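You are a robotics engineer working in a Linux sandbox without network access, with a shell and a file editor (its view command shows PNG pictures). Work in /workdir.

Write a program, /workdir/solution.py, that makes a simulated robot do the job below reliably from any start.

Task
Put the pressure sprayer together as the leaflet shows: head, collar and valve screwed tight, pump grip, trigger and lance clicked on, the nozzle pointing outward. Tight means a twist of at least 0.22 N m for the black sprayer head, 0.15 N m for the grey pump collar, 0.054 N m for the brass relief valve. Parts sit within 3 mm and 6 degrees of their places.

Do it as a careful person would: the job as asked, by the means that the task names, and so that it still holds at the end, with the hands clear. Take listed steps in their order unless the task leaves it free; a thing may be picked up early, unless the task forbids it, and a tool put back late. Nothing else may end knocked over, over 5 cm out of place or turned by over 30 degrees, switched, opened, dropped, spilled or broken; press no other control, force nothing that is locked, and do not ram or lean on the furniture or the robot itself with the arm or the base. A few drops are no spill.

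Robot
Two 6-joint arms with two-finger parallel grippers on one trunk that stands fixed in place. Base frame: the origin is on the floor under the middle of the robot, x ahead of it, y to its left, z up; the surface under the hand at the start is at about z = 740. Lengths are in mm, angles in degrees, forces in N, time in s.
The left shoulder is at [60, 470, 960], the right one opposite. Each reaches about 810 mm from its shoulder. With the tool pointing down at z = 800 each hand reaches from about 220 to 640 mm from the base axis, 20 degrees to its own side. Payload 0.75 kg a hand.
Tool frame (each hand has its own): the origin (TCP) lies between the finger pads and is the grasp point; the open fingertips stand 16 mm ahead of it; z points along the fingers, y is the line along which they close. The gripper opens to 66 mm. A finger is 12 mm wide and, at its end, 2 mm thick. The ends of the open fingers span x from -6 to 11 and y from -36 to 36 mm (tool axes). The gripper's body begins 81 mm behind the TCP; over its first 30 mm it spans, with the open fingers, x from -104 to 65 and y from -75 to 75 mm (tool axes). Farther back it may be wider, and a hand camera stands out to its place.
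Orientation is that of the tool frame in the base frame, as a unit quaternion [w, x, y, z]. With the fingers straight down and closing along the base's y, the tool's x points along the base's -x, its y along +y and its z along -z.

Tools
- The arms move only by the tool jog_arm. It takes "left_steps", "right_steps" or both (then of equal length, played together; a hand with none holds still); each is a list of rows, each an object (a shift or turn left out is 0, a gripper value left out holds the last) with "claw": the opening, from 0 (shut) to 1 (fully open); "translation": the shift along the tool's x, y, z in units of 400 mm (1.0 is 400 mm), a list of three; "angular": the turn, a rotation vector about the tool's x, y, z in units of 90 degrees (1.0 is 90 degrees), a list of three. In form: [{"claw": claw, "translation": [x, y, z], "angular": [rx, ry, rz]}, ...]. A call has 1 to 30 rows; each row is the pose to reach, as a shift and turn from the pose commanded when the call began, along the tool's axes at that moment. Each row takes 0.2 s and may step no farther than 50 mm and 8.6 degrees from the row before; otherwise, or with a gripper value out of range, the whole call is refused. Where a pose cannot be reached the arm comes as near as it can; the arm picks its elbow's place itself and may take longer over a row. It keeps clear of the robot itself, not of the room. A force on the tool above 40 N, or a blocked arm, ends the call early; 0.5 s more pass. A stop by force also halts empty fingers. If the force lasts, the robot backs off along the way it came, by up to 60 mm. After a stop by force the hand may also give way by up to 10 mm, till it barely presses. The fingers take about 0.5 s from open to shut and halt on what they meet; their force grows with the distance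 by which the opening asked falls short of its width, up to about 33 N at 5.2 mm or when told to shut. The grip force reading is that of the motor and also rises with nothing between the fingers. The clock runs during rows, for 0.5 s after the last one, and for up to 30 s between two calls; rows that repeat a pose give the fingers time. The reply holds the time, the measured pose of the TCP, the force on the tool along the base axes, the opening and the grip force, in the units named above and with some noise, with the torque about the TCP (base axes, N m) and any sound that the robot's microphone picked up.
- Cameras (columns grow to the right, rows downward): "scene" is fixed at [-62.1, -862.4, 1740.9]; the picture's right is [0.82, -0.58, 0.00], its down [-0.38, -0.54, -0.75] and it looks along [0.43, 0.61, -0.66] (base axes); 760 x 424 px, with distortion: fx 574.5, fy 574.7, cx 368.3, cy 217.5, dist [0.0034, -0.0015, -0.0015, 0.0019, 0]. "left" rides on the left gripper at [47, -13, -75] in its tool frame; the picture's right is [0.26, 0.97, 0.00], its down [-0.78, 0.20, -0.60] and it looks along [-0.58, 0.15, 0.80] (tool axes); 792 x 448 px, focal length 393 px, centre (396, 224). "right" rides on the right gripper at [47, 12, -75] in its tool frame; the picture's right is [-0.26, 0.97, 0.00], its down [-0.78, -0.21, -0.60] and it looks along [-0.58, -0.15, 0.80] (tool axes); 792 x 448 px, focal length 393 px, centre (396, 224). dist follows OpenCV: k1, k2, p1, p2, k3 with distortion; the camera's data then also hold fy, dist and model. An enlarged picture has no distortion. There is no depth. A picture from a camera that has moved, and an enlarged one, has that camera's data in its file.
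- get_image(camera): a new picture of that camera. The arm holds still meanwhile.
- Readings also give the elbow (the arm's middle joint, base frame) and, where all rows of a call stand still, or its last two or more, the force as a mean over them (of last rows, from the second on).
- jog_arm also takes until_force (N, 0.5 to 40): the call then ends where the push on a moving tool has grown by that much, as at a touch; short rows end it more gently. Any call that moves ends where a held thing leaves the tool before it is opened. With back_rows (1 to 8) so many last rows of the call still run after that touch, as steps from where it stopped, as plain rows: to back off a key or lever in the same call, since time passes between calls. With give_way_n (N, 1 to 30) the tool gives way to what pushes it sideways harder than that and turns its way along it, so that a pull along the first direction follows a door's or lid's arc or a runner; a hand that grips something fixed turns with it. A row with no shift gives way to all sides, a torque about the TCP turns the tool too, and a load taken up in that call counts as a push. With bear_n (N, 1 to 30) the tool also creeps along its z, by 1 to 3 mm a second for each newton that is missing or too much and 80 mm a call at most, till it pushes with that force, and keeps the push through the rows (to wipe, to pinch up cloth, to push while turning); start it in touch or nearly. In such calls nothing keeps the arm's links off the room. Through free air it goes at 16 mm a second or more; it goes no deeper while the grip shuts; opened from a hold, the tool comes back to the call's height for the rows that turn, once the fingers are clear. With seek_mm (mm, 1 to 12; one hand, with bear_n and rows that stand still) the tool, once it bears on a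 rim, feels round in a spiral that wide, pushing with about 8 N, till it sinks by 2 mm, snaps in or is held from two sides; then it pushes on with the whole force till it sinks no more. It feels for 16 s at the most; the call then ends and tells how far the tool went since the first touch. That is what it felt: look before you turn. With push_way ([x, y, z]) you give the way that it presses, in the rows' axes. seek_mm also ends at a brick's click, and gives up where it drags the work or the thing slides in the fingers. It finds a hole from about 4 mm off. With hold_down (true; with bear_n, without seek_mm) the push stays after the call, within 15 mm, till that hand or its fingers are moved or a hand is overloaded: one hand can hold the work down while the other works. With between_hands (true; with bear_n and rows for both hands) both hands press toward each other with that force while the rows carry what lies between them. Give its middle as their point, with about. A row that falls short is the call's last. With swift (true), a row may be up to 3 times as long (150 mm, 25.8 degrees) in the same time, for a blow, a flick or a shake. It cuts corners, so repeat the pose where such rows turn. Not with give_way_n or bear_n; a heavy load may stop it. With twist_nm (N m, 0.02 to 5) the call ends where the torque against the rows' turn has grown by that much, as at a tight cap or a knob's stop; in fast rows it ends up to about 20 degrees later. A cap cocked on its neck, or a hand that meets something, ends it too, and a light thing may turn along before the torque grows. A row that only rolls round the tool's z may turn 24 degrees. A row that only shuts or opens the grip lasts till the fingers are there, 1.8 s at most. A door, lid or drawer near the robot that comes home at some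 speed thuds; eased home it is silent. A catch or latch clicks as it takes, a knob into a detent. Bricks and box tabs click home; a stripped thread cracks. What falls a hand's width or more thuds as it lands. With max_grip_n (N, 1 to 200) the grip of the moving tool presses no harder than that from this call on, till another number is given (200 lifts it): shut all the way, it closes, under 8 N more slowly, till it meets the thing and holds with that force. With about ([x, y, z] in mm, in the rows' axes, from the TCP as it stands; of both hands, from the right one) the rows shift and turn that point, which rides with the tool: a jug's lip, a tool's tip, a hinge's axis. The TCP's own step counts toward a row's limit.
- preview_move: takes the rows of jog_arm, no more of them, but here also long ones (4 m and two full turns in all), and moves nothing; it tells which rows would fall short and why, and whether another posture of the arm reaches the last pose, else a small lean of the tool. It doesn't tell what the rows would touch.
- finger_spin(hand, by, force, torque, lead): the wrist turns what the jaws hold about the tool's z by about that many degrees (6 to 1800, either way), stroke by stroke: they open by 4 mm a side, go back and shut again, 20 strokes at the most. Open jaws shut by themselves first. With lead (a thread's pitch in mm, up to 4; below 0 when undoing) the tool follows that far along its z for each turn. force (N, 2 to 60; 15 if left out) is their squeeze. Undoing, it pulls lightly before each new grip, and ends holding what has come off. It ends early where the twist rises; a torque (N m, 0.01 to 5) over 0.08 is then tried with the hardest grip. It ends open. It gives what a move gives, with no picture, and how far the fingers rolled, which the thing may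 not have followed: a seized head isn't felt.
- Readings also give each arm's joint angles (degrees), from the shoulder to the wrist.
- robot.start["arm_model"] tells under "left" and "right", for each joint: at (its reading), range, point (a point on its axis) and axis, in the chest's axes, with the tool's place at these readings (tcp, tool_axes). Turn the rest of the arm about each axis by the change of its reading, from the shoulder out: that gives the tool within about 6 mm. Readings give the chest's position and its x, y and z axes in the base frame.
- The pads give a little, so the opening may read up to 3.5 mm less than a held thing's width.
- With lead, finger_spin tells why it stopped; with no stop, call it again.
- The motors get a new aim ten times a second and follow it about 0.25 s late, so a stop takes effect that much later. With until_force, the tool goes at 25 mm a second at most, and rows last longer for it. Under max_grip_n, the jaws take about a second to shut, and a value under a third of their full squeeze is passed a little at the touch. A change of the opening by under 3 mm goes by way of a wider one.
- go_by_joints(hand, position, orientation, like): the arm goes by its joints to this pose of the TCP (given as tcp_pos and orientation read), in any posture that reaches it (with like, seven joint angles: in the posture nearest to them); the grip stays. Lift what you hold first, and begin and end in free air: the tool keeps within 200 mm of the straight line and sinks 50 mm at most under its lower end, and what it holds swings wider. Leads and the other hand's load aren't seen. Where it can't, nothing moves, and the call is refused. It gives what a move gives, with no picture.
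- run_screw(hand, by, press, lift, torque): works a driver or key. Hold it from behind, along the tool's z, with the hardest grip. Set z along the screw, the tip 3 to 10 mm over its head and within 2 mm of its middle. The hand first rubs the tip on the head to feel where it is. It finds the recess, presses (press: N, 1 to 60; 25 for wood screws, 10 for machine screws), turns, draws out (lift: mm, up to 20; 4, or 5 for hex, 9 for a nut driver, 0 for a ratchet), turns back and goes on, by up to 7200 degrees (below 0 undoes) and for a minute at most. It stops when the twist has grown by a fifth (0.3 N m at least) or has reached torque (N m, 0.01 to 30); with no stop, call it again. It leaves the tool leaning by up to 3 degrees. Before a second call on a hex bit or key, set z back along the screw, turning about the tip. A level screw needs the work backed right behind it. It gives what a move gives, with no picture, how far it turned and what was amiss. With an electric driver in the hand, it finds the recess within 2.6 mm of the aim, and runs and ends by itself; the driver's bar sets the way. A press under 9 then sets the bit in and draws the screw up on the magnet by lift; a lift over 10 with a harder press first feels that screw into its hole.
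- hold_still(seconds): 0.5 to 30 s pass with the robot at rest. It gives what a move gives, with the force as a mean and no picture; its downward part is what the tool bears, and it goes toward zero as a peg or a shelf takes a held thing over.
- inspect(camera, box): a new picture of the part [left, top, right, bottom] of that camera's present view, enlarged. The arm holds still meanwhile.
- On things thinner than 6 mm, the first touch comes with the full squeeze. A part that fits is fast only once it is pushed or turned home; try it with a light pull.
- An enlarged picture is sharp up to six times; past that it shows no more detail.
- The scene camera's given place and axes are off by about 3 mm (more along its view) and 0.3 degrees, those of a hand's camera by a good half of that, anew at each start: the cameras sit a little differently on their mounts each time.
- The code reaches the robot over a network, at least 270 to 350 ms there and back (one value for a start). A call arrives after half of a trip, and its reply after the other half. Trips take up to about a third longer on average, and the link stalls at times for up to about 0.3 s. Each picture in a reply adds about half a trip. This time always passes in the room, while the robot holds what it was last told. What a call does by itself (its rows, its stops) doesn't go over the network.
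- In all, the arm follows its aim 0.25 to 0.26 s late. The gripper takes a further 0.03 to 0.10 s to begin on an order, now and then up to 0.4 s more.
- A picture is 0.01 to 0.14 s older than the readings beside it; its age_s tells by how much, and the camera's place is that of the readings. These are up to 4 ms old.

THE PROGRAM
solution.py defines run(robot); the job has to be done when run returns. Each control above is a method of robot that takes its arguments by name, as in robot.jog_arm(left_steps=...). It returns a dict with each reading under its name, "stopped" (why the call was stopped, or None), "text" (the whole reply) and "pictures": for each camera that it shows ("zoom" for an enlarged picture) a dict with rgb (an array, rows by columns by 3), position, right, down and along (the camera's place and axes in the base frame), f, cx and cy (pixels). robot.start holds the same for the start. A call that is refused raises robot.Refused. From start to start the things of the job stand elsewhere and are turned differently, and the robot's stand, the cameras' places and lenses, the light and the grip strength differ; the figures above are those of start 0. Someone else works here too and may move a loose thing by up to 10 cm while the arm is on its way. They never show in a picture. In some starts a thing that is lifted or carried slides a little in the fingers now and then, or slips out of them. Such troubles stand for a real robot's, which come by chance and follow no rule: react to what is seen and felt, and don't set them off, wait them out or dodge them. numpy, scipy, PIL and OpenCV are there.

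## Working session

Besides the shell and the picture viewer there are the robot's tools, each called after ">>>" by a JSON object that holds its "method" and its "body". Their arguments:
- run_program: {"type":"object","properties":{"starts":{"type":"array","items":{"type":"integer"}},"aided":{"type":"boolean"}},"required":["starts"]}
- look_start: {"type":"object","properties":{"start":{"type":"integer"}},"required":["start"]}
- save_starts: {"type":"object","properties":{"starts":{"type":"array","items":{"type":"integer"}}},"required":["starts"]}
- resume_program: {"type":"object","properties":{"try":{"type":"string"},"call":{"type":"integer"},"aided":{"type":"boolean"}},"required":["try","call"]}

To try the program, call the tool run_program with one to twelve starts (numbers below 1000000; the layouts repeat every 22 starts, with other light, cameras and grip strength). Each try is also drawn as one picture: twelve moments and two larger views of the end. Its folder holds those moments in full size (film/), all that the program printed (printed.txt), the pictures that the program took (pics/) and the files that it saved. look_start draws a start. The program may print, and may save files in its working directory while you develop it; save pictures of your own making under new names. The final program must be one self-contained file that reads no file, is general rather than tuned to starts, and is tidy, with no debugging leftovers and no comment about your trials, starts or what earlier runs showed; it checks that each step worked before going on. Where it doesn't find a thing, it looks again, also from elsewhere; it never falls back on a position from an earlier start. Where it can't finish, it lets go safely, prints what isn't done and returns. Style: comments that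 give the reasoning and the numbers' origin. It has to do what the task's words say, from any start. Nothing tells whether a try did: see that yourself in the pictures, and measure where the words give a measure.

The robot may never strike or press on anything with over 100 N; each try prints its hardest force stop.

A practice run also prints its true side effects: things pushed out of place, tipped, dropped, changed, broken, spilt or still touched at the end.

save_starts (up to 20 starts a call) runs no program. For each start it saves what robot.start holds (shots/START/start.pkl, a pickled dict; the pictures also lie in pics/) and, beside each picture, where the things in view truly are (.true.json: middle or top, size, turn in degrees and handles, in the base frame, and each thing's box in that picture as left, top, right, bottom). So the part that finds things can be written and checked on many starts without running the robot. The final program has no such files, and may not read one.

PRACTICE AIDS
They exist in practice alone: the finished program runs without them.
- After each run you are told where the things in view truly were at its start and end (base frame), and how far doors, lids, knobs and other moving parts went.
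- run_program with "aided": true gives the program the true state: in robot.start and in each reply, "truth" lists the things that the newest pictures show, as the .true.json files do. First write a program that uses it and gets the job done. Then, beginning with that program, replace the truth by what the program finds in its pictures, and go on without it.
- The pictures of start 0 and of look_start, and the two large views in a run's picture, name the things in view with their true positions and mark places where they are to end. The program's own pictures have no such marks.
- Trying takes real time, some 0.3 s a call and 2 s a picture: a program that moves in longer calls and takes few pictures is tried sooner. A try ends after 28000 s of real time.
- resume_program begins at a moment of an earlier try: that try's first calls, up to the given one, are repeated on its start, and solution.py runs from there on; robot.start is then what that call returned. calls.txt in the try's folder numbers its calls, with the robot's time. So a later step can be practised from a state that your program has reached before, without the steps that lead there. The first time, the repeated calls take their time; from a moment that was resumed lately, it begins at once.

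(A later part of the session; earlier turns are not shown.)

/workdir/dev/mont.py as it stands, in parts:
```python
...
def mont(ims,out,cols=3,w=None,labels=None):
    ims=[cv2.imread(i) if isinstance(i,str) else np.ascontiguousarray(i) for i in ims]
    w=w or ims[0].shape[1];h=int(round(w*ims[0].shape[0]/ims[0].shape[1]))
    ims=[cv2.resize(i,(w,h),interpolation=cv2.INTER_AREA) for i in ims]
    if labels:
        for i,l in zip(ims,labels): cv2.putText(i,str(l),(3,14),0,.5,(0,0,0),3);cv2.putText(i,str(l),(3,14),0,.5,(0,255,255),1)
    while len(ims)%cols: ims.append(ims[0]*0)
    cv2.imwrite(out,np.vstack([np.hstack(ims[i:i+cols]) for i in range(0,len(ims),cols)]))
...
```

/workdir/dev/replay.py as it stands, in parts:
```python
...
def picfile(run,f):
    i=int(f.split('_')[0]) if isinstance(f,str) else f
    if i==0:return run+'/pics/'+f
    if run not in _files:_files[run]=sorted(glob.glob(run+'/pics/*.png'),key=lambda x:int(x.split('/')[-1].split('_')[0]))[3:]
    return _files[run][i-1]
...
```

```bash
cd /workdir && cat src/30_arm.py src/40_camera.py
```

```text
# --------------------------------------------------------------------------------------
# The arms
# --------------------------------------------------------------------------------------

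# Link lengths as robot.start["arm_model"] gives them; the upper arm is 300 long with a 60 crank.
UPPER_ARM, CRANK, FOREARM, HAND = np.hypot(300, 60), np.arctan2(60, 300), 300.0, 200.0
FULL_OPENING = 66.0
ROW_MM, ROW_DEGREES, ROWS_PER_CALL = 45.0, 8.0, 30      # a little inside jog_arm's limits


class Link:
    """Passes calls to the robot and keeps the newest readings."""

    def __init__(self, robot):
        self.robot = robot
        self.readings = robot.start

    def call(self, name, **arguments):
        reply = getattr(self.robot, name)(**arguments)
        if "left_tcp_pos" in reply:
            self.readings = reply
        return reply


class Arm:
    """One arm. `joints` are always the motors' angles; poses are true ones unless named read.

    What is read differs from the truth by `errors`: an offset in each joint, a twist of the
    camera on its mount and a twist of the arm's foot. They are measured at every start.
    """

    def __init__(self, link, side):
        self.link, self.side = link, side
        start = link.readings
        model = start["arm_model"][side]
        self.shoulder = np.add(model["point"][1], start["chest position"])
        self.limits = np.radians(np.delete(model["range"], 2, axis=0))
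        self.errors = np.zeros(18)
        self.opening = FULL_OPENING
        self.load, self.grasp = None, None      # the part held, and its pose in the tool frame
        axes = Rotation.from_matrix(np.transpose(model["tool_axes"])).as_matrix()
        self.aim = pose(axes, start[side + "_tcp_pos"])     # rows count from this commanded pose
        # The camera's mount as the task gives it; the two hands mirror each other.
        mirror = 1 if side == "left" else -1
        right, along = unit(np.array([[0.255 * mirror, 0.967, 0], [-0.576, 0.152 * mirror, 0.803]]))
        axes = Rotation.from_matrix(np.c_[right, np.cross(along, right), along]).as_matrix()
        self.mount = pose(axes, [47.07, -12.42 * mirror, -75.44])
        # A picture's camera data differ from the tool's reading by a steady bias.
        given, read = camera_frame(start["pictures"][side]), self.aim @ self.mount
        self.picture_bias = (read[:3, :3] @ given[:3, :3].T, read[:3, 3] - given[:3, 3])

    def chain(self, joints):
        """Elbow, wrist and tool pose of the ideal arm."""
        waist = turn_z(joints[0])
        elbow = self.shoulder + waist @ turn_y(joints[1] + CRANK)[:, 2] * UPPER_ARM
        forearm = waist @ turn_y(joints[1] + joints[2] - np.pi / 2)
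        wrist = elbow + forearm[:, 0] * FOREARM
        axes = forearm @ turn_x(joints[3]) @ turn_y(joints[4] + np.pi / 2) @ turn_z(joints[5])
        return elbow, wrist, pose(axes, wrist + axes[:, 2] * HAND)

    def solve(self, tool):
        """The ideal arm's joints for a tool pose (elbow up), or None beyond its reach."""
        wrist = tool[:3, 3] - tool[:3, 2] * HAND - self.shoulder
        span = norm(wrist)
        if not 100 < span < UPPER_ARM + FOREARM:
            return None
        rise = np.arcsin(wrist[2] / span)
        upper = np.arccos((UPPER_ARM ** 2 + span ** 2 - FOREARM ** 2) / (2 * UPPER_ARM * span))
        lower = np.arccos((FOREARM ** 2 + span ** 2 - UPPER_ARM ** 2) / (2 * FOREARM * span))
        waist, shoulder = np.arctan2(wrist[1], wrist[0]), np.pi / 2 - rise - upper - CRANK
        m = (turn_z(waist) @ turn_y(lower - rise)).T @ tool[:3, :3]
        return np.array([waist, shoulder, upper + lower + CRANK, np.arctan2(m[1, 2], -m[2, 2]),
                         np.arccos(np.clip(m[0, 2], -1, 1)), np.arctan2(m[0, 1], -m[0, 0])])

    def foot(self, errors):
        return shift(*self.shoulder) @ twist_pose(errors[12:]) @ shift(*-self.shoulder)

    def tool_at(self, joints, errors=None):
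        errors = self.errors if errors is None else errors
        return self.foot(errors) @ self.chain(joints + errors[:6])[2]

    def camera_at(self, joints, errors=None):
        errors = self.errors if errors is None else errors
        return self.tool_at(joints, errors) @ self.mount @ twist_pose(errors[6:12])

    def joints_for(self, tool, spare=0.0):
        """Joints for a true tool pose, or None if it is out of reach.

        `spare` (degrees) is kept from the limits, the stretched elbow and the straight wrist.
        """
        joints = self.solve(inverse(self.foot(self.errors)) @ tool)
        if joints is None:
            return None
        joints = joints - self.errors[:6]
        low, high = self.limits.T + np.radians(2 + spare) * np.array([[1], [-1]])
        low[2], low[4] = CRANK + np.radians(8 + 2.5 * spare), np.radians(10 + 2 * spare)
        return joints if np.all((low < joints) & (joints < high)) else None

    def reading(self, name):
        return self.link.readings[f"{self.side}_{name}"]

    def read_pose(self):
        """The quaternion is rounded to a tenth of a degree, so the joint angles refine it."""
        signs = [-1, 1, 1, -1, 1, -1] if self.side == "left" else 1
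        by_joints = self.chain(np.radians(np.delete(self.reading("joint angles"), 2)) * signs)[2]
        by_quaternion = pose(Rotation.from_quat(np.roll(self.reading("orientation"), -1)).as_matrix())
        return pose(blend(by_joints, by_quaternion, 0.5)[:3, :3], self.reading("tcp_pos"))

    @property
    def joints(self):
        return self.solve(self.read_pose())

    @property
    def tool(self):
        return self.tool_at(self.joints)

    @property
    def width(self):
        return self.reading("grip_width")

    def picture_joints(self, picture):
        given = camera_frame(picture)
        read = pose(self.picture_bias[0] @ given[:3, :3], given[:3, 3] + self.picture_bias[1])
        return self.solve(read @ inverse(self.mount))

    def send(self, aims, **options):
        """Commands these read poses, one row each."""
        for first in range(0, len(aims), ROWS_PER_CALL):
            batch = aims[first:first + ROWS_PER_CALL]
            twists = [pose_twist(inverse(self.aim) @ aim) for aim in batch]
            rows = [{"angular": (twist[:3] / (np.pi / 2)).tolist(),
                     "translation": (twist[3:] / 400).tolist(),
                     "claw": float(self.opening / FULL_OPENING)} for twist in twists]
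            reply = self.link.call("jog_arm", **{self.side + "_steps": rows}, **options)
            self.aim = batch[-1]
            if reply["stopped"]:
                self.aim = self.read_pose()
                raise Trouble(f"the {self.side} arm was stopped: {reply['stopped']}")
        return reply

    def follow(self, waypoints, pace=1.0, rest=0, **options):
        """Moves through joint waypoints at `pace` times the top speed, then rests some rows."""
        aims, previous = [self.aim], self.solve(self.aim)
        for joints in waypoints:
            count = 1
            while True:
                steps = [aims[-1]] + [self.chain(previous + (joints - previous) * (i + 1) / count)[2]
                                      for i in range(count)]
                twists = np.array([pose_twist(inverse(a) @ b) for a, b in zip(steps, steps[1:])])
                excess = max(norm(twists[:, 3:]).max() / ROW_MM,
                             np.degrees(norm(twists[:, :3]).max()) / ROW_DEGREES) / pace
                if excess <= 1:
                    break
                count = int(np.ceil(count * excess))
            aims += steps[1:]
            previous = joints
        return self.send(aims[1:] + aims[-1:] * rest, **options)

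    def set_fingers(self, opening, rows=2, **options):
        self.opening = float(np.clip(opening, 0, FULL_OPENING))
        return self.send([self.aim] * rows, **options)


# --------------------------------------------------------------------------------------
# Cameras and their calibration
# --------------------------------------------------------------------------------------

def camera_frame(picture):
    axes = np.c_[picture["right"], picture["down"], picture["along"]]
    return pose(Rotation.from_matrix(axes).as_matrix(), picture["position"])


class View:
    """A picture without distortion, the true pose of its camera and where the hands were."""

    def __init__(self, rig, camera, picture):
        self.camera, self.rgb = camera, np.ascontiguousarray(picture["rgb"], np.uint8)
        self.focal, self.centre = picture["f"], np.array([picture["cx"], picture["cy"]]) - 0.5
        if "dist" in picture:
            lens, ideal = (np.array([[self.focal, 0, self.centre[0]], [0, fy, self.centre[1]], [0, 0, 1]])
                           for fy in (picture["fy"], self.focal))
            self.rgb = cv2.undistort(self.rgb, lens, np.array(picture["dist"], float), None, ideal)
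        self.given = camera_frame(picture)
        self.joints = {side: arm.picture_joints(picture) if side == camera else arm.joints
                       for side, arm in rig.arms.items()}
        self.widths = {side: arm.width for side, arm in rig.arms.items()}
        self.place(rig)

    def place(self, rig):
        self.frame = rig.camera_pose(self, rig.errors_of(self.camera))

    def project(self, points):
        """Pixels and depths of points in the base frame."""
        local = (np.asarray(points, float) - self.frame[:3, 3]) @ self.frame[:3, :3]
        depth = np.maximum(local[..., 2], 1e-3)
        return local[..., :2] / depth[..., None] * self.focal + self.centre, depth

    def rays(self, pixels):
        flat = (np.atleast_2d(pixels) - self.centre) / self.focal
        return unit(np.c_[flat, np.ones(len(flat))]) @ self.frame[:3, :3].T

    def shows(self, pixels, border=0):
        size = np.array(self.rgb.shape[1::-1]) - 1
        return np.all((pixels >= border) & (pixels <= size - border), axis=-1)


class Rig:
    """Both arms and the three cameras, in one common frame."""

    def __init__(self, robot):
        self.link = Link(robot)
        self.arms = {side: Arm(self.link, side) for side in SIDES}
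        self.scene_errors = np.zeros(6)
        self.first = {name: View(self, name, picture) for name, picture in robot.start["pictures"].items()}

    def other(self, arm):
        return self.arms["left" if arm.side == "right" else "right"]

    def errors_of(self, camera):
        return self.scene_errors if camera == "scene" else self.arms[camera].errors

    def camera_pose(self, view, errors):
        if view.camera == "scene":
            return view.given @ twist_pose(errors)
        return self.arms[view.camera].camera_at(view.joints[view.camera], errors)

    def look(self, camera):
        return View(self, camera, self.link.call("get_image", camera=camera)["pictures"][camera])

    def zoom(self, camera, points, margin=10.0):
        """An enlarged picture of the points with `margin` mm round them; None if out of sight."""
        whole = self.first[camera]
        if camera != "scene":
            whole.joints[camera] = self.arms[camera].joints
        whole.place(self)
        pixels, depth = whole.project(np.atleast_2d(points))
        inside = whole.shows(pixels)
        if not inside.any():
            return None
        pixels, pad = pixels[inside], (margin * whole.focal / depth[inside])[:, None]
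        low, high = (pixels - pad).min(0), (pixels + pad).max(0)
        size = np.array(whole.rgb.shape[1::-1])
        half = size / 2 * np.clip(((high - low) / size).max(), 1 / 6, 1)    # sharp up to six times
        middle = np.clip((low + high) / 2, half, size - half)
        box = [int(round(edge)) for edge in np.r_[middle - half, middle + half]]
        return View(self, camera, self.link.call("inspect", camera=camera, box=box)["pictures"]["zoom"])


def find_features(view):
    """SIFT points on wood grain and print. The robot is dark and moves, so dark areas are left out."""
    grey = cv2.cvtColor(view.rgb, cv2.COLOR_RGB2GRAY)
    dark = (grey < 0.5 * np.percentile(grey, 75)).astype(np.uint8)
    dark = cv2.dilate(cv2.erode(dark, np.ones((13, 13))), np.ones((29, 29)))
    points, traits = cv2.SIFT_create(1500, contrastThreshold=0.008, edgeThreshold=15).detectAndCompute(grey, 1 - dark)
    if len(points) < 2:
        return np.zeros((2, 2)), np.zeros((2, 128), np.float32)
    # OpenCV's SIFT reports its points a quarter of a pixel too far right and down.
    return np.array([p.pt for p in points]) - 0.25, np.sqrt(traits / traits.sum(1, keepdims=True))


def track_features(views):
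    """Lists of (view index, pixel), one for each spot that several views show."""
    features = [find_features(view) for view in views]
    leader = {}

    def root(key):
        while leader.setdefault(key, key) != key:
            key = leader[key]
        return key

    for i, j in itertools.combinations(range(len(views)), 2):
        if views[i].camera == views[j].camera == "scene":
            continue
        likeness = features[i][1] @ features[j][1].T
        rows, best = np.arange(len(likeness)), likeness.argmax(1)
        mutual = likeness.max(0)[best] == likeness[rows, best]
        gap = 1 - likeness[rows, best]
        likeness[rows, best] = 0
        mine = np.flatnonzero(mutual & (gap < 0.6 * (1 - likeness.max(1))))     # Lowe's ratio, squared
        if len(mine) < 12:
            continue
        flat = [(features[k][0][index] - views[k].centre) / views[k].focal
                for k, index in ((i, mine), (j, best[mine]))]
        agree = cv2.findEssentialMat(*flat, np.eye(3), cv2.USAC_MAGSAC, 0.999, 1 / 400)[1]
        if agree is not None and agree.sum() >= 10:
            for index in mine[agree[:, 0] > 0]:
                leader[root((i, index))] = root((j, best[index]))
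    tracks = {}
    for i, index in list(leader):
        tracks.setdefault(root((i, index)), []).append((i, features[i][0][index]))
    return [track for track in tracks.values() if len({i for i, _ in track}) == len(track)]


def cross_matrix(vectors):
    return np.cross(np.eye(3), vectors[:, None, :])


def calibrate(rig, views):
    """Bundle adjustment: finds the arms' and cameras' errors that make all pictures agree.

    Returns the number of sightings that fit, for each camera.
    """
    points, sightings = [], []
    for track in track_features(views):
        origins = np.array([views[i].frame[:3, 3] for i, _ in track])
        rays = np.vstack([views[i].rays(pixel) for i, pixel in track])
        point, crossing = nearest_point(origins, rays)
        # Raw readings may be 6 degrees and more off, so only gross mismatches go out here.
        if crossing > 0.03 and -100 < point[2] - TABLE_Z < 350 and norm(unit(point - origins) - rays).max() < 0.2:
            sightings += [(i, len(points), *pixel) for i, pixel in track]
            points.append(point)
    if len(points) < 50:
        return dict.fromkeys(rig.first, 0)
    points, sightings = np.array(points), np.array(sightings)
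    in_view, of_point = sightings[:, :2].T.astype(int)
    seen = ((sightings[:, 2:] - np.array([view.centre for view in views])[in_view])
            / np.array([view.focal for view in views])[in_view, None])
    # How far each error is expected to go, from the task's figures.
    arm_spread = np.r_[np.radians([1, 1, 1, 4, 4, 4]), spread(0.2, 1.7), spread(0.4, 2.0)]
    prior = np.r_[arm_spread, arm_spread, spread(0.3, np.array([3, 3, 6]))] ** -2.0
    columns = {"left": slice(0, 18), "right": slice(18, 36), "scene": slice(36, 42)}
    noise = 0.5 / 393       # half a pixel of a hand camera
    for tolerance in np.r_[np.geomspace(60, 1.5, 14), [1.5] * 4]:
        frames, slopes = np.array([view.frame for view in views]), np.zeros((len(views), 6, 42))
        for view, slope in zip(views, slopes):
            errors, back = rig.errors_of(view.camera), inverse(view.frame)
            slope[:, columns[view.camera]] = np.transpose(
                [pose_twist(back @ rig.camera_pose(view, errors + nudge)) / 1e-5
                 for nudge in 1e-5 * np.eye(len(errors))])
        axes = frames[in_view, :3, :3]
        local = np.einsum("ni,nij->nj", points[of_point] - frames[in_view, :3, 3], axes)
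        miss = (local[:, :2] / local[:, 2:] - seen) / noise
        weight = 1 / np.sqrt(1 + (norm(miss) / tolerance) ** 2)
        lens = np.zeros((len(local), 2, 3))
        lens[:, 0, 0] = lens[:, 1, 1] = 1
        lens[:, :, 2] = -local[:, :2] / local[:, 2:]
        lens *= (weight / local[:, 2] / noise)[:, None, None]
        by_point = lens @ axes.transpose(0, 2, 1)
        by_error = np.concatenate([lens @ cross_matrix(local), -lens], 2) @ slopes[in_view]
        # Normal equations with the points eliminated; the last column is the right-hand side.
        rest = np.concatenate([by_error, (miss * weight[:, None])[:, :, None]], 2)
        own, mixed = np.tile(1e-4 * np.eye(3), (len(points), 1, 1)), np.zeros((len(points), 3, 43))
        np.add.at(own, of_point, by_point.transpose(0, 2, 1) @ by_point)
        np.add.at(mixed, of_point, by_point.transpose(0, 2, 1) @ rest)
        solved = np.linalg.solve(own, mixed)
        rest = rest.reshape(-1, 43)
        reduced = rest.T @ rest - mixed.reshape(-1, 43).T @ solved.reshape(-1, 43)
        now = np.concatenate([rig.errors_of(camera) for camera in columns])
        step = -np.linalg.solve(reduced[:42, :42] + np.diag(prior), reduced[:42, 42] + prior * now)
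        points -= solved @ np.r_[step, 1]
        for camera, part in columns.items():
            rig.errors_of(camera)[:] += step[part]
        for view in views:
            view.place(rig)
    fits = norm(miss) < 2
    level_table(rig, views, points[np.bincount(of_point, fits) >= 3])
    cameras = np.array([view.camera for view in views])[in_view]
    return {camera: int(fits[cameras == camera].sum()) for camera in columns}


def level_table(rig, views, points):
    """Turns and lifts the common frame so that the table lies level at TABLE_Z."""
    points = points[(abs(points[:, 2] - TABLE_Z - 4) < 25) & (points[:, 0] < 720)]
    if len(points) < 40:
        return
    middle = np.r_[np.median(points[:, :2], axis=0), TABLE_Z]
    terms, height = np.c_[points[:, :2] - middle[:2], np.ones(len(points))], points[:, 2] - TABLE_Z

    def misses(planes):
        """Height over the table or the board on it, whichever is nearer."""
        over = height - planes @ terms.T
        return over - BOARD_THICKNESS * (over > BOARD_THICKNESS / 2)

    slopes = np.radians(np.arange(-1.2, 1.3, 0.2))
    planes = np.array(list(itertools.product(slopes, slopes, np.arange(-7, 7.1))))
    plane = planes[np.argmax(np.exp(-misses(planes) ** 2 / 2).sum(1) * np.exp(-planes[:, 2] ** 2 / 800))]
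    for _ in range(10):
        weight = 1 / (1 + misses(plane) ** 2)
        plane = plane + np.linalg.lstsq(terms * weight[:, None], misses(plane) * weight, rcond=None)[0]
    level = pose(swing(unit(np.r_[-plane[:2], 1]), UP), middle) @ shift(*-middle) @ shift(z=-plane[2])
    for arm in rig.arms.values():
        arm.errors[12:] = pose_twist(shift(*-arm.shoulder) @ level @ arm.foot(arm.errors) @ shift(*arm.shoulder))
    given = rig.first["scene"].given
    rig.scene_errors[:] = pose_twist(inverse(given) @ level @ given @ twist_pose(rig.scene_errors))
    for view in views:
        view.place(rig)


# Where the left hand goes to look over the table (the right one mirrors it): x, y, z, azimuth,
# pitch and roll. The poses exercise every joint, and stay 70 mm above the tallest part.
SURVEY = [(330, 480, 1050, 0, 95, 0), (500, 430, 990, -40, 100, 0), (470, 330, 1040, -30, 62, -10),
          (520, 150, 980, -35, 58, -15), (430, 200, 985, -30, 95, 80), (330, 230, 1060, -10, 85, 10),
          (330, 40, 1040, -15, 70, 0), (330, 40, 975, -55, 92, -110), (380, 90, 990, -50, 92, 30),
          (270, 200, 1000, -65, 62, -15), (240, 330, 1080, -30, 82, -10)]
PARKED = (300, 600, 1060, 20, 90, 0)


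def mirrored(arm, x, y, z, azimuth, pitch, roll):
    mirror = np.sign(arm.shoulder[1])
    return pose(tool_axes(azimuth * mirror, pitch, roll * mirror), (x, y * mirror, z))
```

```bash
cd /workdir && cat dev/hook.py dev/replay.py dev/x2.py dev/mont.py build py; cat layouts.txt | head -50
```

```text
# ---- dev hooks ----
import sys, pickle, time, builtins
np.set_printoptions(suppress=True,precision=2,linewidth=190)
_out=open('out.txt','w',buffering=1);_log=open('log.pkl','wb');_st={'n':0,'pic':0,'truth':{},'t':0}
def say(*a): builtins.print('[%d p%d %.0fs]'%(_st['n'],_st['pic'],_st['t']),*a,file=_out)
def short(r): return ' | '.join(l for l in r['text'].split('\n') if not l.startswith(('left_','right_','chest','t:','taken')) and 'joints allow' not in l and 'times; it has' not in l)
class Spy:
    def __init__(s,robot):
        s._r=robot;s.start=robot.start;s.Refused=robot.Refused;s._rec('start',{},robot.start)
    def _rec(s,name,k,r):
        _st['t']=r.get('t',_st['t'])
        for t in r.get('truth') or []: _st['truth'][t['name']]=dict(t,n=_st['n'])
        d={a:b for a,b in r.items() if a not in('pictures','left','right','scene','zoom')}
        d['pictures']={c:dict({a:b for a,b in p.items() if a!='rgb'},file='%03d_%s.png'%(_st['pic'],c)) for c,p in r.get('pictures',{}).items()}
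        pickle.dump((name,k,d),_log);_log.flush()
    def __getattr__(s,name):
        def f(**k):
            _st['n']+=1;r=getattr(s._r,name)(**k)
            if r.get('pictures'):_st['pic']+=1
            s._rec(name,k,r)
            if short(r) or r['stopped']:say('  <',name,r['stopped'] or '',short(r))
            return r
        return f
def truth(n):
    for k,t in _st['truth'].items():
        if n in k:return t
def tsay(*ns): say('  TRUE',*['%s %s y%d t%d%s;'%(n,[int(v) for v in truth(n)['centre']],truth(n)['yaw'],truth(n)['tilt'],'' if truth(n)['n']==_st['n'] else '(old)') for n in ns if truth(n)])
import pickle,cv2,numpy as np,glob,sys
from core import *
from mont import mont,plot
np.set_printoptions(suppress=True,precision=2,linewidth=190)
def load(run):
    L=[];f=open(run+'/log.pkl','rb')
    while True:
        try:L.append(pickle.load(f))
        except Exception:return L
def withpics(run,r):
    r=dict(r);r['pictures']={c:dict(p,rgb=cv2.imread(picfile(run,p['file']))[:,:,::-1]) for c,p in r['pictures'].items()};return r
class Fake:
    def __init__(s,start):s.start=start
def views_of(run,L,rig,lo=1,hi=9999):
    V={}
    for n,k,r in L[1:]:
        if 'left_tcp_pos' in r:rig.link.readings=r
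        for c,p in r['pictures'].items():
            i=int(p['file'].split('_')[0])
            if lo<=i<=hi:V[i]=View(rig,k['camera'],withpics(run,r)['pictures'][c])
    return V
def open_run(run):
    L=load(run);rig=Rig(Fake(withpics(run,L[0][2])))
    try:
        e=pickle.load(open(run+'/cal.pkl','rb'))
        for c in e:rig.errors_of(c)[:]=e[c]
    except FileNotFoundError:pass
    return L,rig

_files={}
def picfile(run,f):
    i=int(f.split('_')[0]) if isinstance(f,str) else f
    if i==0:return run+'/pics/'+f
    if run not in _files:_files[run]=sorted(glob.glob(run+'/pics/*.png'),key=lambda x:int(x.split('/')[-1].split('_')[0]))[3:]
    return _files[run][i-1]
def rectify(v,O,ex,ey,xr,yr,s,step=5,gamma=1):
    xs=np.arange(xr[0],xr[1],1/s);ys=np.arange(yr[1],yr[0],-1/s)
    P=np.asarray(O)+xs[None,:,None]*ex+ys[:,None,None]*ey;u=v.project(P)[0].astype(np.float32)
    im=cv2.remap(v.rgb[:,:,::-1],u[...,0],u[...,1],cv2.INTER_CUBIC);im=(255*(im/255)**gamma).astype(np.uint8);g=im.copy()
    for x in np.arange(np.ceil(xr[0]/step)*step,xr[1],step):cv2.line(g,(int(round((x-xr[0])*s)),0),(int(round((x-xr[0])*s)),9999),(255,0,0) if x%(2*step)==0 else (255,255,0))
    for y in np.arange(np.ceil(yr[0]/step)*step,yr[1],step):cv2.line(g,(0,int(round((yr[1]-y)*s))),(9999,int(round((yr[1]-y)*s))),(255,0,0) if y%(2*step)==0 else (255,255,0))
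    im=cv2.addWeighted(im,.72,g,.28,0)
    for x in np.arange(np.ceil(xr[0]/step/2)*step*2,xr[1],step*2):cv2.putText(im,'%d'%x,(int((x-xr[0])*s)-6,10),0,.35,(255,0,0))
    for y in np.arange(np.ceil(yr[0]/step/2)*step*2,yr[1],step*2):cv2.putText(im,'%d'%y,(0,int((yr[1]-y)*s)+4),0,.35,(255,0,0))
    return im
def hcat(ims):
    h=max(i.shape[0] for i in ims);return np.hstack([np.pad(i,((0,h-i.shape[0]),(0,2),(0,0))) for i in ims])
def vcat(ims):
    w=max(i.shape[1] for i in ims);return np.vstack([np.pad(i,((0,2),(0,w-i.shape[1]),(0,0))) for i in ims])
BOARD_THICKNESS=9.
def run(robot):
    rig=Rig(Spy(robot));e=pickle.load(open('/workdir/runs/011_start7/cal.pkl','rb'));pickle.dump(e,open('cal.pkl','wb'))
    for c in e:rig.errors_of(c)[:]=e[c]
    for arm in rig.arms.values(): arm.follow([arm.joints_for(mirrored(arm,*PARKED))])
    L,R=rig.arms.values()
    def go(a,T):a.follow([a.joints_for(T)],rest=2)
    for a in (L,R):
        go(a,mirrored(a,480,470,1150,0,35,0))
        for w in (66,44,22,0): a.set_fingers(w,4);rig.look(a.side);say('fingers',a.side,a.width)
        a.set_fingers(66)
    go(R,pose(tool_axes(80,30),[330,-130,1080]))
    for roll in (0,90,180,-90):
        go(L,pose(tool_axes(0,90,roll),[330,200,1000]))
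        rig.zoom('right',L.tool[:3,3]+[0,0,80],130);rig.zoom('right',L.tool[:3,3]+[0,0,25],50);say('hand',roll)
    go(R,mirrored(R,*PARKED))
    H=np.array([628,132,780]);F=np.array([456,69,885])
    for P,az,p,tg,m in (([520,290,980],-60,85,H,75),([600,290,980],-80,60,H,75),([600,290,820],-80,55,H,75),([600,290,980],-80,60,F,30),([400,200,980],-60,60,F,30),([360,200,870],-55,50,F,30),([300,260,850],-50,50,F-[0,0,60],85),([300,260,1000],-50,70,F-[0,0,60],85)):
        go(L,pose(tool_axes(az,p),P));rig.zoom('left',tg,m);say(P)
import sys,cv2,numpy as np,glob
def mont(ims,out,cols=3,w=None,labels=None):
    ims=[cv2.imread(i) if isinstance(i,str) else np.ascontiguousarray(i) for i in ims]
    w=w or ims[0].shape[1];h=int(round(w*ims[0].shape[0]/ims[0].shape[1]))
    ims=[cv2.resize(i,(w,h),interpolation=cv2.INTER_AREA) for i in ims]
    if labels:
        for i,l in zip(ims,labels): cv2.putText(i,str(l),(3,14),0,.5,(0,0,0),3);cv2.putText(i,str(l),(3,14),0,.5,(0,255,255),1)
    while len(ims)%cols: ims.append(ims[0]*0)
    cv2.imwrite(out,np.vstack([np.hstack(ims[i:i+cols]) for i in range(0,len(ims),cols)]))
if __name__=='__main__':
    f=sys.argv[3:];mont(f,'/workdir/v/m.png',int(sys.argv[1]),int(sys.argv[2]),[x.split('/')[-1][:-4] for x in f])
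def plot(series,xr,yr,title='',w=400,h=260,gx=.5,gy=.5):
    im=np.full((h,w,3),255,np.uint8);P=lambda x,y:(int((x-xr[0])/(xr[1]-xr[0])*w),int(h-(y-yr[0])/(yr[1]-yr[0])*h))
    for x in np.arange(np.ceil(xr[0]/gx)*gx,xr[1],gx):cv2.line(im,P(x,yr[0]),P(x,yr[1]),(120,)*3 if abs(x)<1e-6 else (220,)*3)
    for y in np.arange(np.ceil(yr[0]/gy)*gy,yr[1],gy):cv2.line(im,P(xr[0],y),P(xr[1],y),(120,)*3 if abs(y)<1e-6 else (220,)*3)
    for (x,y),c in zip(series,[(255,0,0),(0,160,0),(0,0,255),(0,0,0),(200,0,200),(0,160,200)]):
        for a,b in zip(x,y):cv2.circle(im,P(a,b),2,c,-1)
    cv2.putText(im,title,(4,14),0,.5,(0,0,0));cv2.rectangle(im,(0,0),(w-1,h-1),(0,0,0));return im
#!/bin/bash
# ./build            -> clean solution.py
# ./build dev/x.py   -> solution.py with dev hooks and that script appended
cd /workdir; cat src/*.py > dev/core.py
if [ -n "$1" ]; then cat dev/core.py dev/hook.py "$@" > solution.py; else cp dev/core.py solution.py; fi
python3 -m py_compile solution.py
#!/bin/bash
PYTHONPATH=$PYTHONPATH:/workdir/dev exec python3 "$@"
--- 0 [280.6, 71.8, 1083.5] [437.5, -272.0, 1011.4] [0.0, -0.0, 959.9] [ -62.1 -862.4 1740.9] 574.5 392.7 (424, 760, 3) (448, 792, 3) [60.0, 470.0, 0.0]
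   teal sprayer flask [446.0, 37.0, 824.0] [104.0, 104.0, 150.0] -162.0 0 [749.0, 899.0] 
   white strainer tube [355.0, -130.0, 759.0] [42.0, 42.0, 96.0] 61.0 87 [734.0, 785.0] 
   red neck seal [471.0, 232.0, 759.0] [42.0, 42.0, 4.0] -90.0 0 [757.0, 761.0] 
   brass pump barrel [686.0, 148.0, 808.0] [33.0, 33.0, 118.0] -175.0 0 [749.0, 867.0] 
   piston rod [474.0, -128.0, 820.0] [20.0, 20.0, 142.0] -90.0 0 [749.0, 891.0] 
   black sprayer head [527.0, 416.0, 780.0] [140.0, 54.0, 62.0] 173.0 0 [749.0, 811.0] 
   grey pump collar [672.0, -153.0, 758.0] [43.0, 43.0, 17.0] -77.0 0 [749.0, 766.0] 
   yellow pump grip [541.0, -71.0, 764.0] [38.0, 38.0, 30.0] 121.0 0 [749.0, 779.0] 
   brass relief valve [519.0, -231.0, 761.0] [16.0, 16.0, 25.0] 78.0 0 [749.0, 774.0] 
   red thumb trigger [418.0, -300.0, 760.0] [21.0, 21.0, 23.0] -129.0 0 [749.0, 772.0] 
   brass spray lance [585.0, -322.0, 789.0] [66.0, 16.0, 76.0] -90.0 0 [751.0, 827.0] 
   sprayer kit board [563.0, 3.0, 776.0] [840.0, 320.0, 71.0] -90.0 0 [740.0, 811.0] 
   sprayer leaflet [844.0, -200.0, 873.0] [420.0, 193.0, 265.0] -90.0 0 [740.0, 1005.0] 
--- 1 [263.6, 121.1, 1093.2] [321.7, -145.8, 1046.6] [-0.0, -0.2, 960.2] [ 181.3  782.4 1420.5] 495.5 392.7 (424, 760, 3) (448, 792, 3) [60.0, 470.0, 0.0]
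   teal sprayer flask [486.0, 43.0, 824.0] [104.0, 104.0, 150.0] -66.0 0 [749.0, 899.0] 
   white strainer tube [512.0, 429.0, 797.0] [42.0, 42.0, 96.0] 64.0 0 [749.0, 845.0] 
   red neck seal [470.0, 270.0, 759.0] [42.0, 42.0, 4.0] -90.0 0 [757.0, 761.0] 
   brass pump barrel [590.0, 378.0, 808.0] [33.0, 33.0, 118.0] 150.0 0 [749.0, 867.0] 
   piston rod [470.0, -90.0, 820.0] [20.0, 20.0, 142.0] -90.0 0 [749.0, 891.0] 
   black sprayer head [617.0, 183.0, 780.0] [140.0, 54.0, 62.0] 157.0 0 [749.0, 811.0] 
   grey pump collar [386.0, 162.0, 754.0] [43.0, 43.0, 17.0] 158.0 16 [738.0, 770.0] 
   yellow pump grip [309.0, -132.0, 755.0] [38.0, 38.0, 30.0] -14.0 0 [740.0, 770.0] 
   brass relief valve [478.0, -359.0, 761.0] [16.0, 16.0, 25.0] -57.0 0 [749.0, 774.0] 
   red thumb trigger [657.0, -86.0, 760.0] [21.0, 21.0, 23.0] -86.0 0 [749.0, 772.0] 
   brass spray lance [580.0, -285.0, 789.0] [66.0, 16.0, 76.0] -90.0 0 [751.0, 827.0] 
   sprayer kit board [560.0, 40.0, 776.0] [840.0, 320.0, 71.0] -90.0 0 [740.0, 811.0] 
--- 2 [347.1, 67.1, 1030.7] [305.0, -179.4, 1108.7] [-0.1, 0.1, 959.9] [ 328.2 -727.3 1583.2] 513.6 392.7 (424, 760, 3) (448, 792, 3) [60.0, 470.0, 0.0]
   teal sprayer flask [469.0, -71.0, 824.0] [104.0, 104.0, 150.0] -17.0 0 [749.0, 899.0] 
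   white strainer tube [461.0, 357.0, 797.0] [42.0, 42.0, 96.0] 133.0 0 [749.0, 845.0] 
   red neck seal [470.0, 170.0, 759.0] [42.0, 42.0, 4.0] -90.0 0 [757.0, 761.0] 
   brass pump barrel [675.0, 143.0, 808.0] [33.0, 33.0, 118.0] -137.0 0 [749.0, 867.0] 
   piston rod [470.0, -190.0, 820.0] [20.0, 20.0, 142.0] -90.0 0 [749.0, 891.0] 
   black sprayer head [637.0, -30.0, 780.0] [140.0, 54.0, 62.0] 22.0 0 [749.0, 811.0] 
   grey pump collar [544.0, -200.0, 758.0] [43.0, 43.0, 17.0] 162.0 0 [749.0, 766.0] 
   yellow pump grip [493.0, -331.0, 764.0] [38.0, 38.0, 30.0] 78.0 0 [749.0, 779.0] 
   brass relief valve [377.0, -14.0, 752.0] [16.0, 16.0, 25.0] 40.0 0 [740.0, 765.0] 
   red thumb trigger [516.0, -407.0, 760.0] [21.0, 21.0, 23.0] 115.0 0 [749.0, 772.0] 
   brass spray lance [580.0, -385.0, 789.0] [66.0, 16.0, 76.0] -90.0 0 [751.0, 827.0] 
   sprayer kit board [560.0, -60.0, 776.0] [840.0, 320.0, 71.0] -90.0 0 [740.0, 811.0] 
--- 3 [345.9, 73.3, 1010.4] [281.2, -214.6, 1124.9] [0.0, -0.1, 959.9] [ 222.9 -617.8 1651. ] 549.5 392.7 (424, 760, 3) (448, 792, 3) [60.0, 470.0, 0.0]
   teal sprayer flask [575.0, -30.0, 824.0] [104.0, 104.0, 150.0] -136.0 0 [749.0, 899.0] 
   white strainer tube [679.0, 234.0, 797.0] [42.0, 42.0, 96.0] 151.0 0 [749.0, 845.0] 
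   red neck seal [470.0, 170.0, 759.0] [42.0, 42.0, 4.0] -90.0 0 [757.0, 761.0] 
   brass pump barrel [539.0, 304.0, 808.0] [33.0, 33.0, 118.0] 132.0 0 [749.0, 867.0] 
   piston rod [470.0, -190.0, 820.0] [20.0, 20.0, 142.0] -90.0 0 [749.0, 891.0] 
   black sprayer head [575.0, 126.0, 780.0] [140.0, 54.0, 62.0] -4.0 0 [749.0, 811.0] 
   grey pump collar [417.0, -103.0, 758.0] [43.0, 43.0, 17.0] 29.0 0 [749.0, 766.0] 
   yellow pump grip [492.0, -332.0, 764.0] [38.0, 38.0, 30.0] -9.0 0 [749.0, 779.0] 
   brass relief valve [667.0, -135.0, 761.0] [16.0, 16.0, 25.0] -141.0 0 [749.0, 774.0] 
```

```bash
cd /workdir && cat src/10_geometry.py; ls runs/012_start7/pics | head -40; ls runs/012_start7 start0 start0/pics; cat start0/pics/000_scene.true.json 2>/dev/null | head -60
```

```text
"""Puts the pressure sprayer together."""
import itertools

import cv2
import numpy as np
from scipy.spatial.transform import Rotation

TABLE_Z = 740.0
UP = np.array([0.0, 0.0, 1.0])
SIDES = ("left", "right")


class Trouble(Exception):
    """A step did not work; the message says what was seen or felt."""


# --------------------------------------------------------------------------------------
# Poses: 4 x 4 matrices in mm. A twist is a rotation vector (rad) and a shift (mm).
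# --------------------------------------------------------------------------------------

def pose(rotation=None, position=(0, 0, 0)):
    result = np.eye(4)
    if rotation is not None:
        result[:3, :3] = rotation
    result[:3, 3] = position
    return result


def shift(x=0.0, y=0.0, z=0.0):
    return pose(position=(x, y, z))


def inverse(frame):
    return pose(frame[:3, :3].T, -frame[:3, :3].T @ frame[:3, 3])


def carry(frame, points):
    """Points given in a frame, expressed in that frame's parent."""
    return np.asarray(points, float) @ frame[:3, :3].T + frame[:3, 3]


def turn(vector):
    return Rotation.from_rotvec(vector).as_matrix()


def turn_vector(rotation):
    return Rotation.from_matrix(rotation).as_rotvec()


def turn_x(angle):
    c, s = np.cos(angle), np.sin(angle)
    return np.array([[1, 0, 0], [0, c, -s], [0, s, c]])


def turn_y(angle):
    c, s = np.cos(angle), np.sin(angle)
    return np.array([[c, 0, s], [0, 1, 0], [-s, 0, c]])


def turn_z(angle):
    c, s = np.cos(angle), np.sin(angle)
    return np.array([[c, -s, 0], [s, c, 0], [0, 0, 1]])


def spin(degrees):
    return pose(turn_z(np.radians(degrees)))


def twist_pose(twist):
    return pose(turn(twist[:3]), twist[3:6])


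def pose_twist(frame):
    return np.r_[turn_vector(frame[:3, :3]), frame[:3, 3]]


def spread(degrees, mm):
    """Standard deviations of a twist; each argument is one number or one for each axis."""
    return np.r_[np.radians(degrees) * np.ones(3), mm * np.ones(3)]


def norm(vectors):
    return np.linalg.norm(vectors, axis=-1)


def unit(vectors):
    return vectors / np.maximum(norm(vectors), 1e-12)[..., None]


def wrap(degrees):
    return (degrees + 180) % 360 - 180


def angle_between(a, b):
    return np.degrees(np.arccos(np.clip(np.dot(a, b), -1, 1)))


def swing(a, b):
    """The smallest rotation that takes the unit vector a to b."""
    axis = np.cross(a, b)
    if norm(axis) < 1e-9:
        axis = np.cross(a, np.roll(a, 1) + [0.3, 0.2, 0.1])
    return turn(unit(axis) * np.radians(angle_between(a, b)))


def heading(vector):
    return np.degrees(np.arctan2(vector[1], vector[0]))


def blend(a, b, share):
    rotation = a[:3, :3] @ turn(share * turn_vector(a[:3, :3].T @ b[:3, :3]))
    return pose(rotation, a[:3, 3] + share * (b[:3, 3] - a[:3, 3]))


def tool_axes(azimuth, pitch, roll=0.0):
    """The tool heads along `azimuth`, `pitch` below level; at roll 0 its camera hangs below."""
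    azimuth, pitch, roll = np.radians([azimuth, pitch, roll])
    return turn_z(azimuth) @ turn_y(pitch + np.pi / 2) @ turn_z(roll)


def nearest_point(origins, directions):
    """The point closest to several rays, and how well the rays cross (0 = parallel)."""
    across = np.eye(3) - directions[:, :, None] * directions[:, None, :]
    total = across.sum(0) + 1e-9 * np.eye(3)
    point = np.linalg.solve(total, np.einsum("nij,nj->i", across, origins))
    return point, np.linalg.eigvalsh(total)[0]


000_left.json
000_left.png
000_right.json
000_right.png
000_scene.json
000_scene.png
006_left.json
006_left.png
009_left.json
009_left.png
011_left.json
011_left.png
013_left.json
013_left.png
018_right.json
018_right.png
021_right.json
021_right.png
023_right.json
023_right.png
025_right.json
025_right.png
031_zoom.json
031_zoom.png
032_zoom.json
032_zoom.png
034_zoom.json
034_zoom.png
035_zoom.json
035_zoom.png
038_zoom.json
038_zoom.png
039_zoom.json
039_zoom.png
043_zoom.json
043_zoom.png
044_zoom.json
044_zoom.png
048_zoom.json
048_zoom.png
runs/012_start7:
cal.pkl
calls.txt
film
film.png
log.pkl
out.txt
pics
printed.txt
solution.py

start0:
pics

start0/pics:
000_left.json
000_left.png
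000_right.json
000_right.png
000_scene.json
000_scene.png
```

View /workdir/start0/pics/000_scene.png

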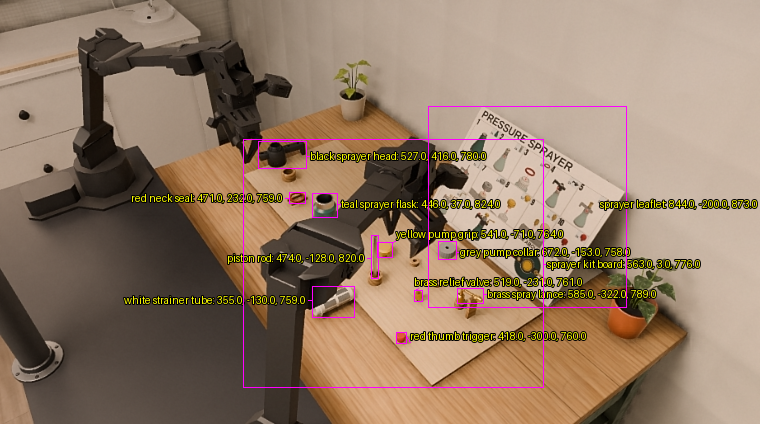

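```bash
cd /workdir && cat > /tmp/m.py <<'E'
from replay import *
run='runs/012_start7'
mont([picfile(run,i) for i in range(17,25)],'v/a.png',2,700,list(range(17,25)))
mont([picfile(run,i) for i in range(1,9)],'v/b.png',4,396,list(range(1,9)))
E
./py /tmp/m.py
```

```text
(no output)
```

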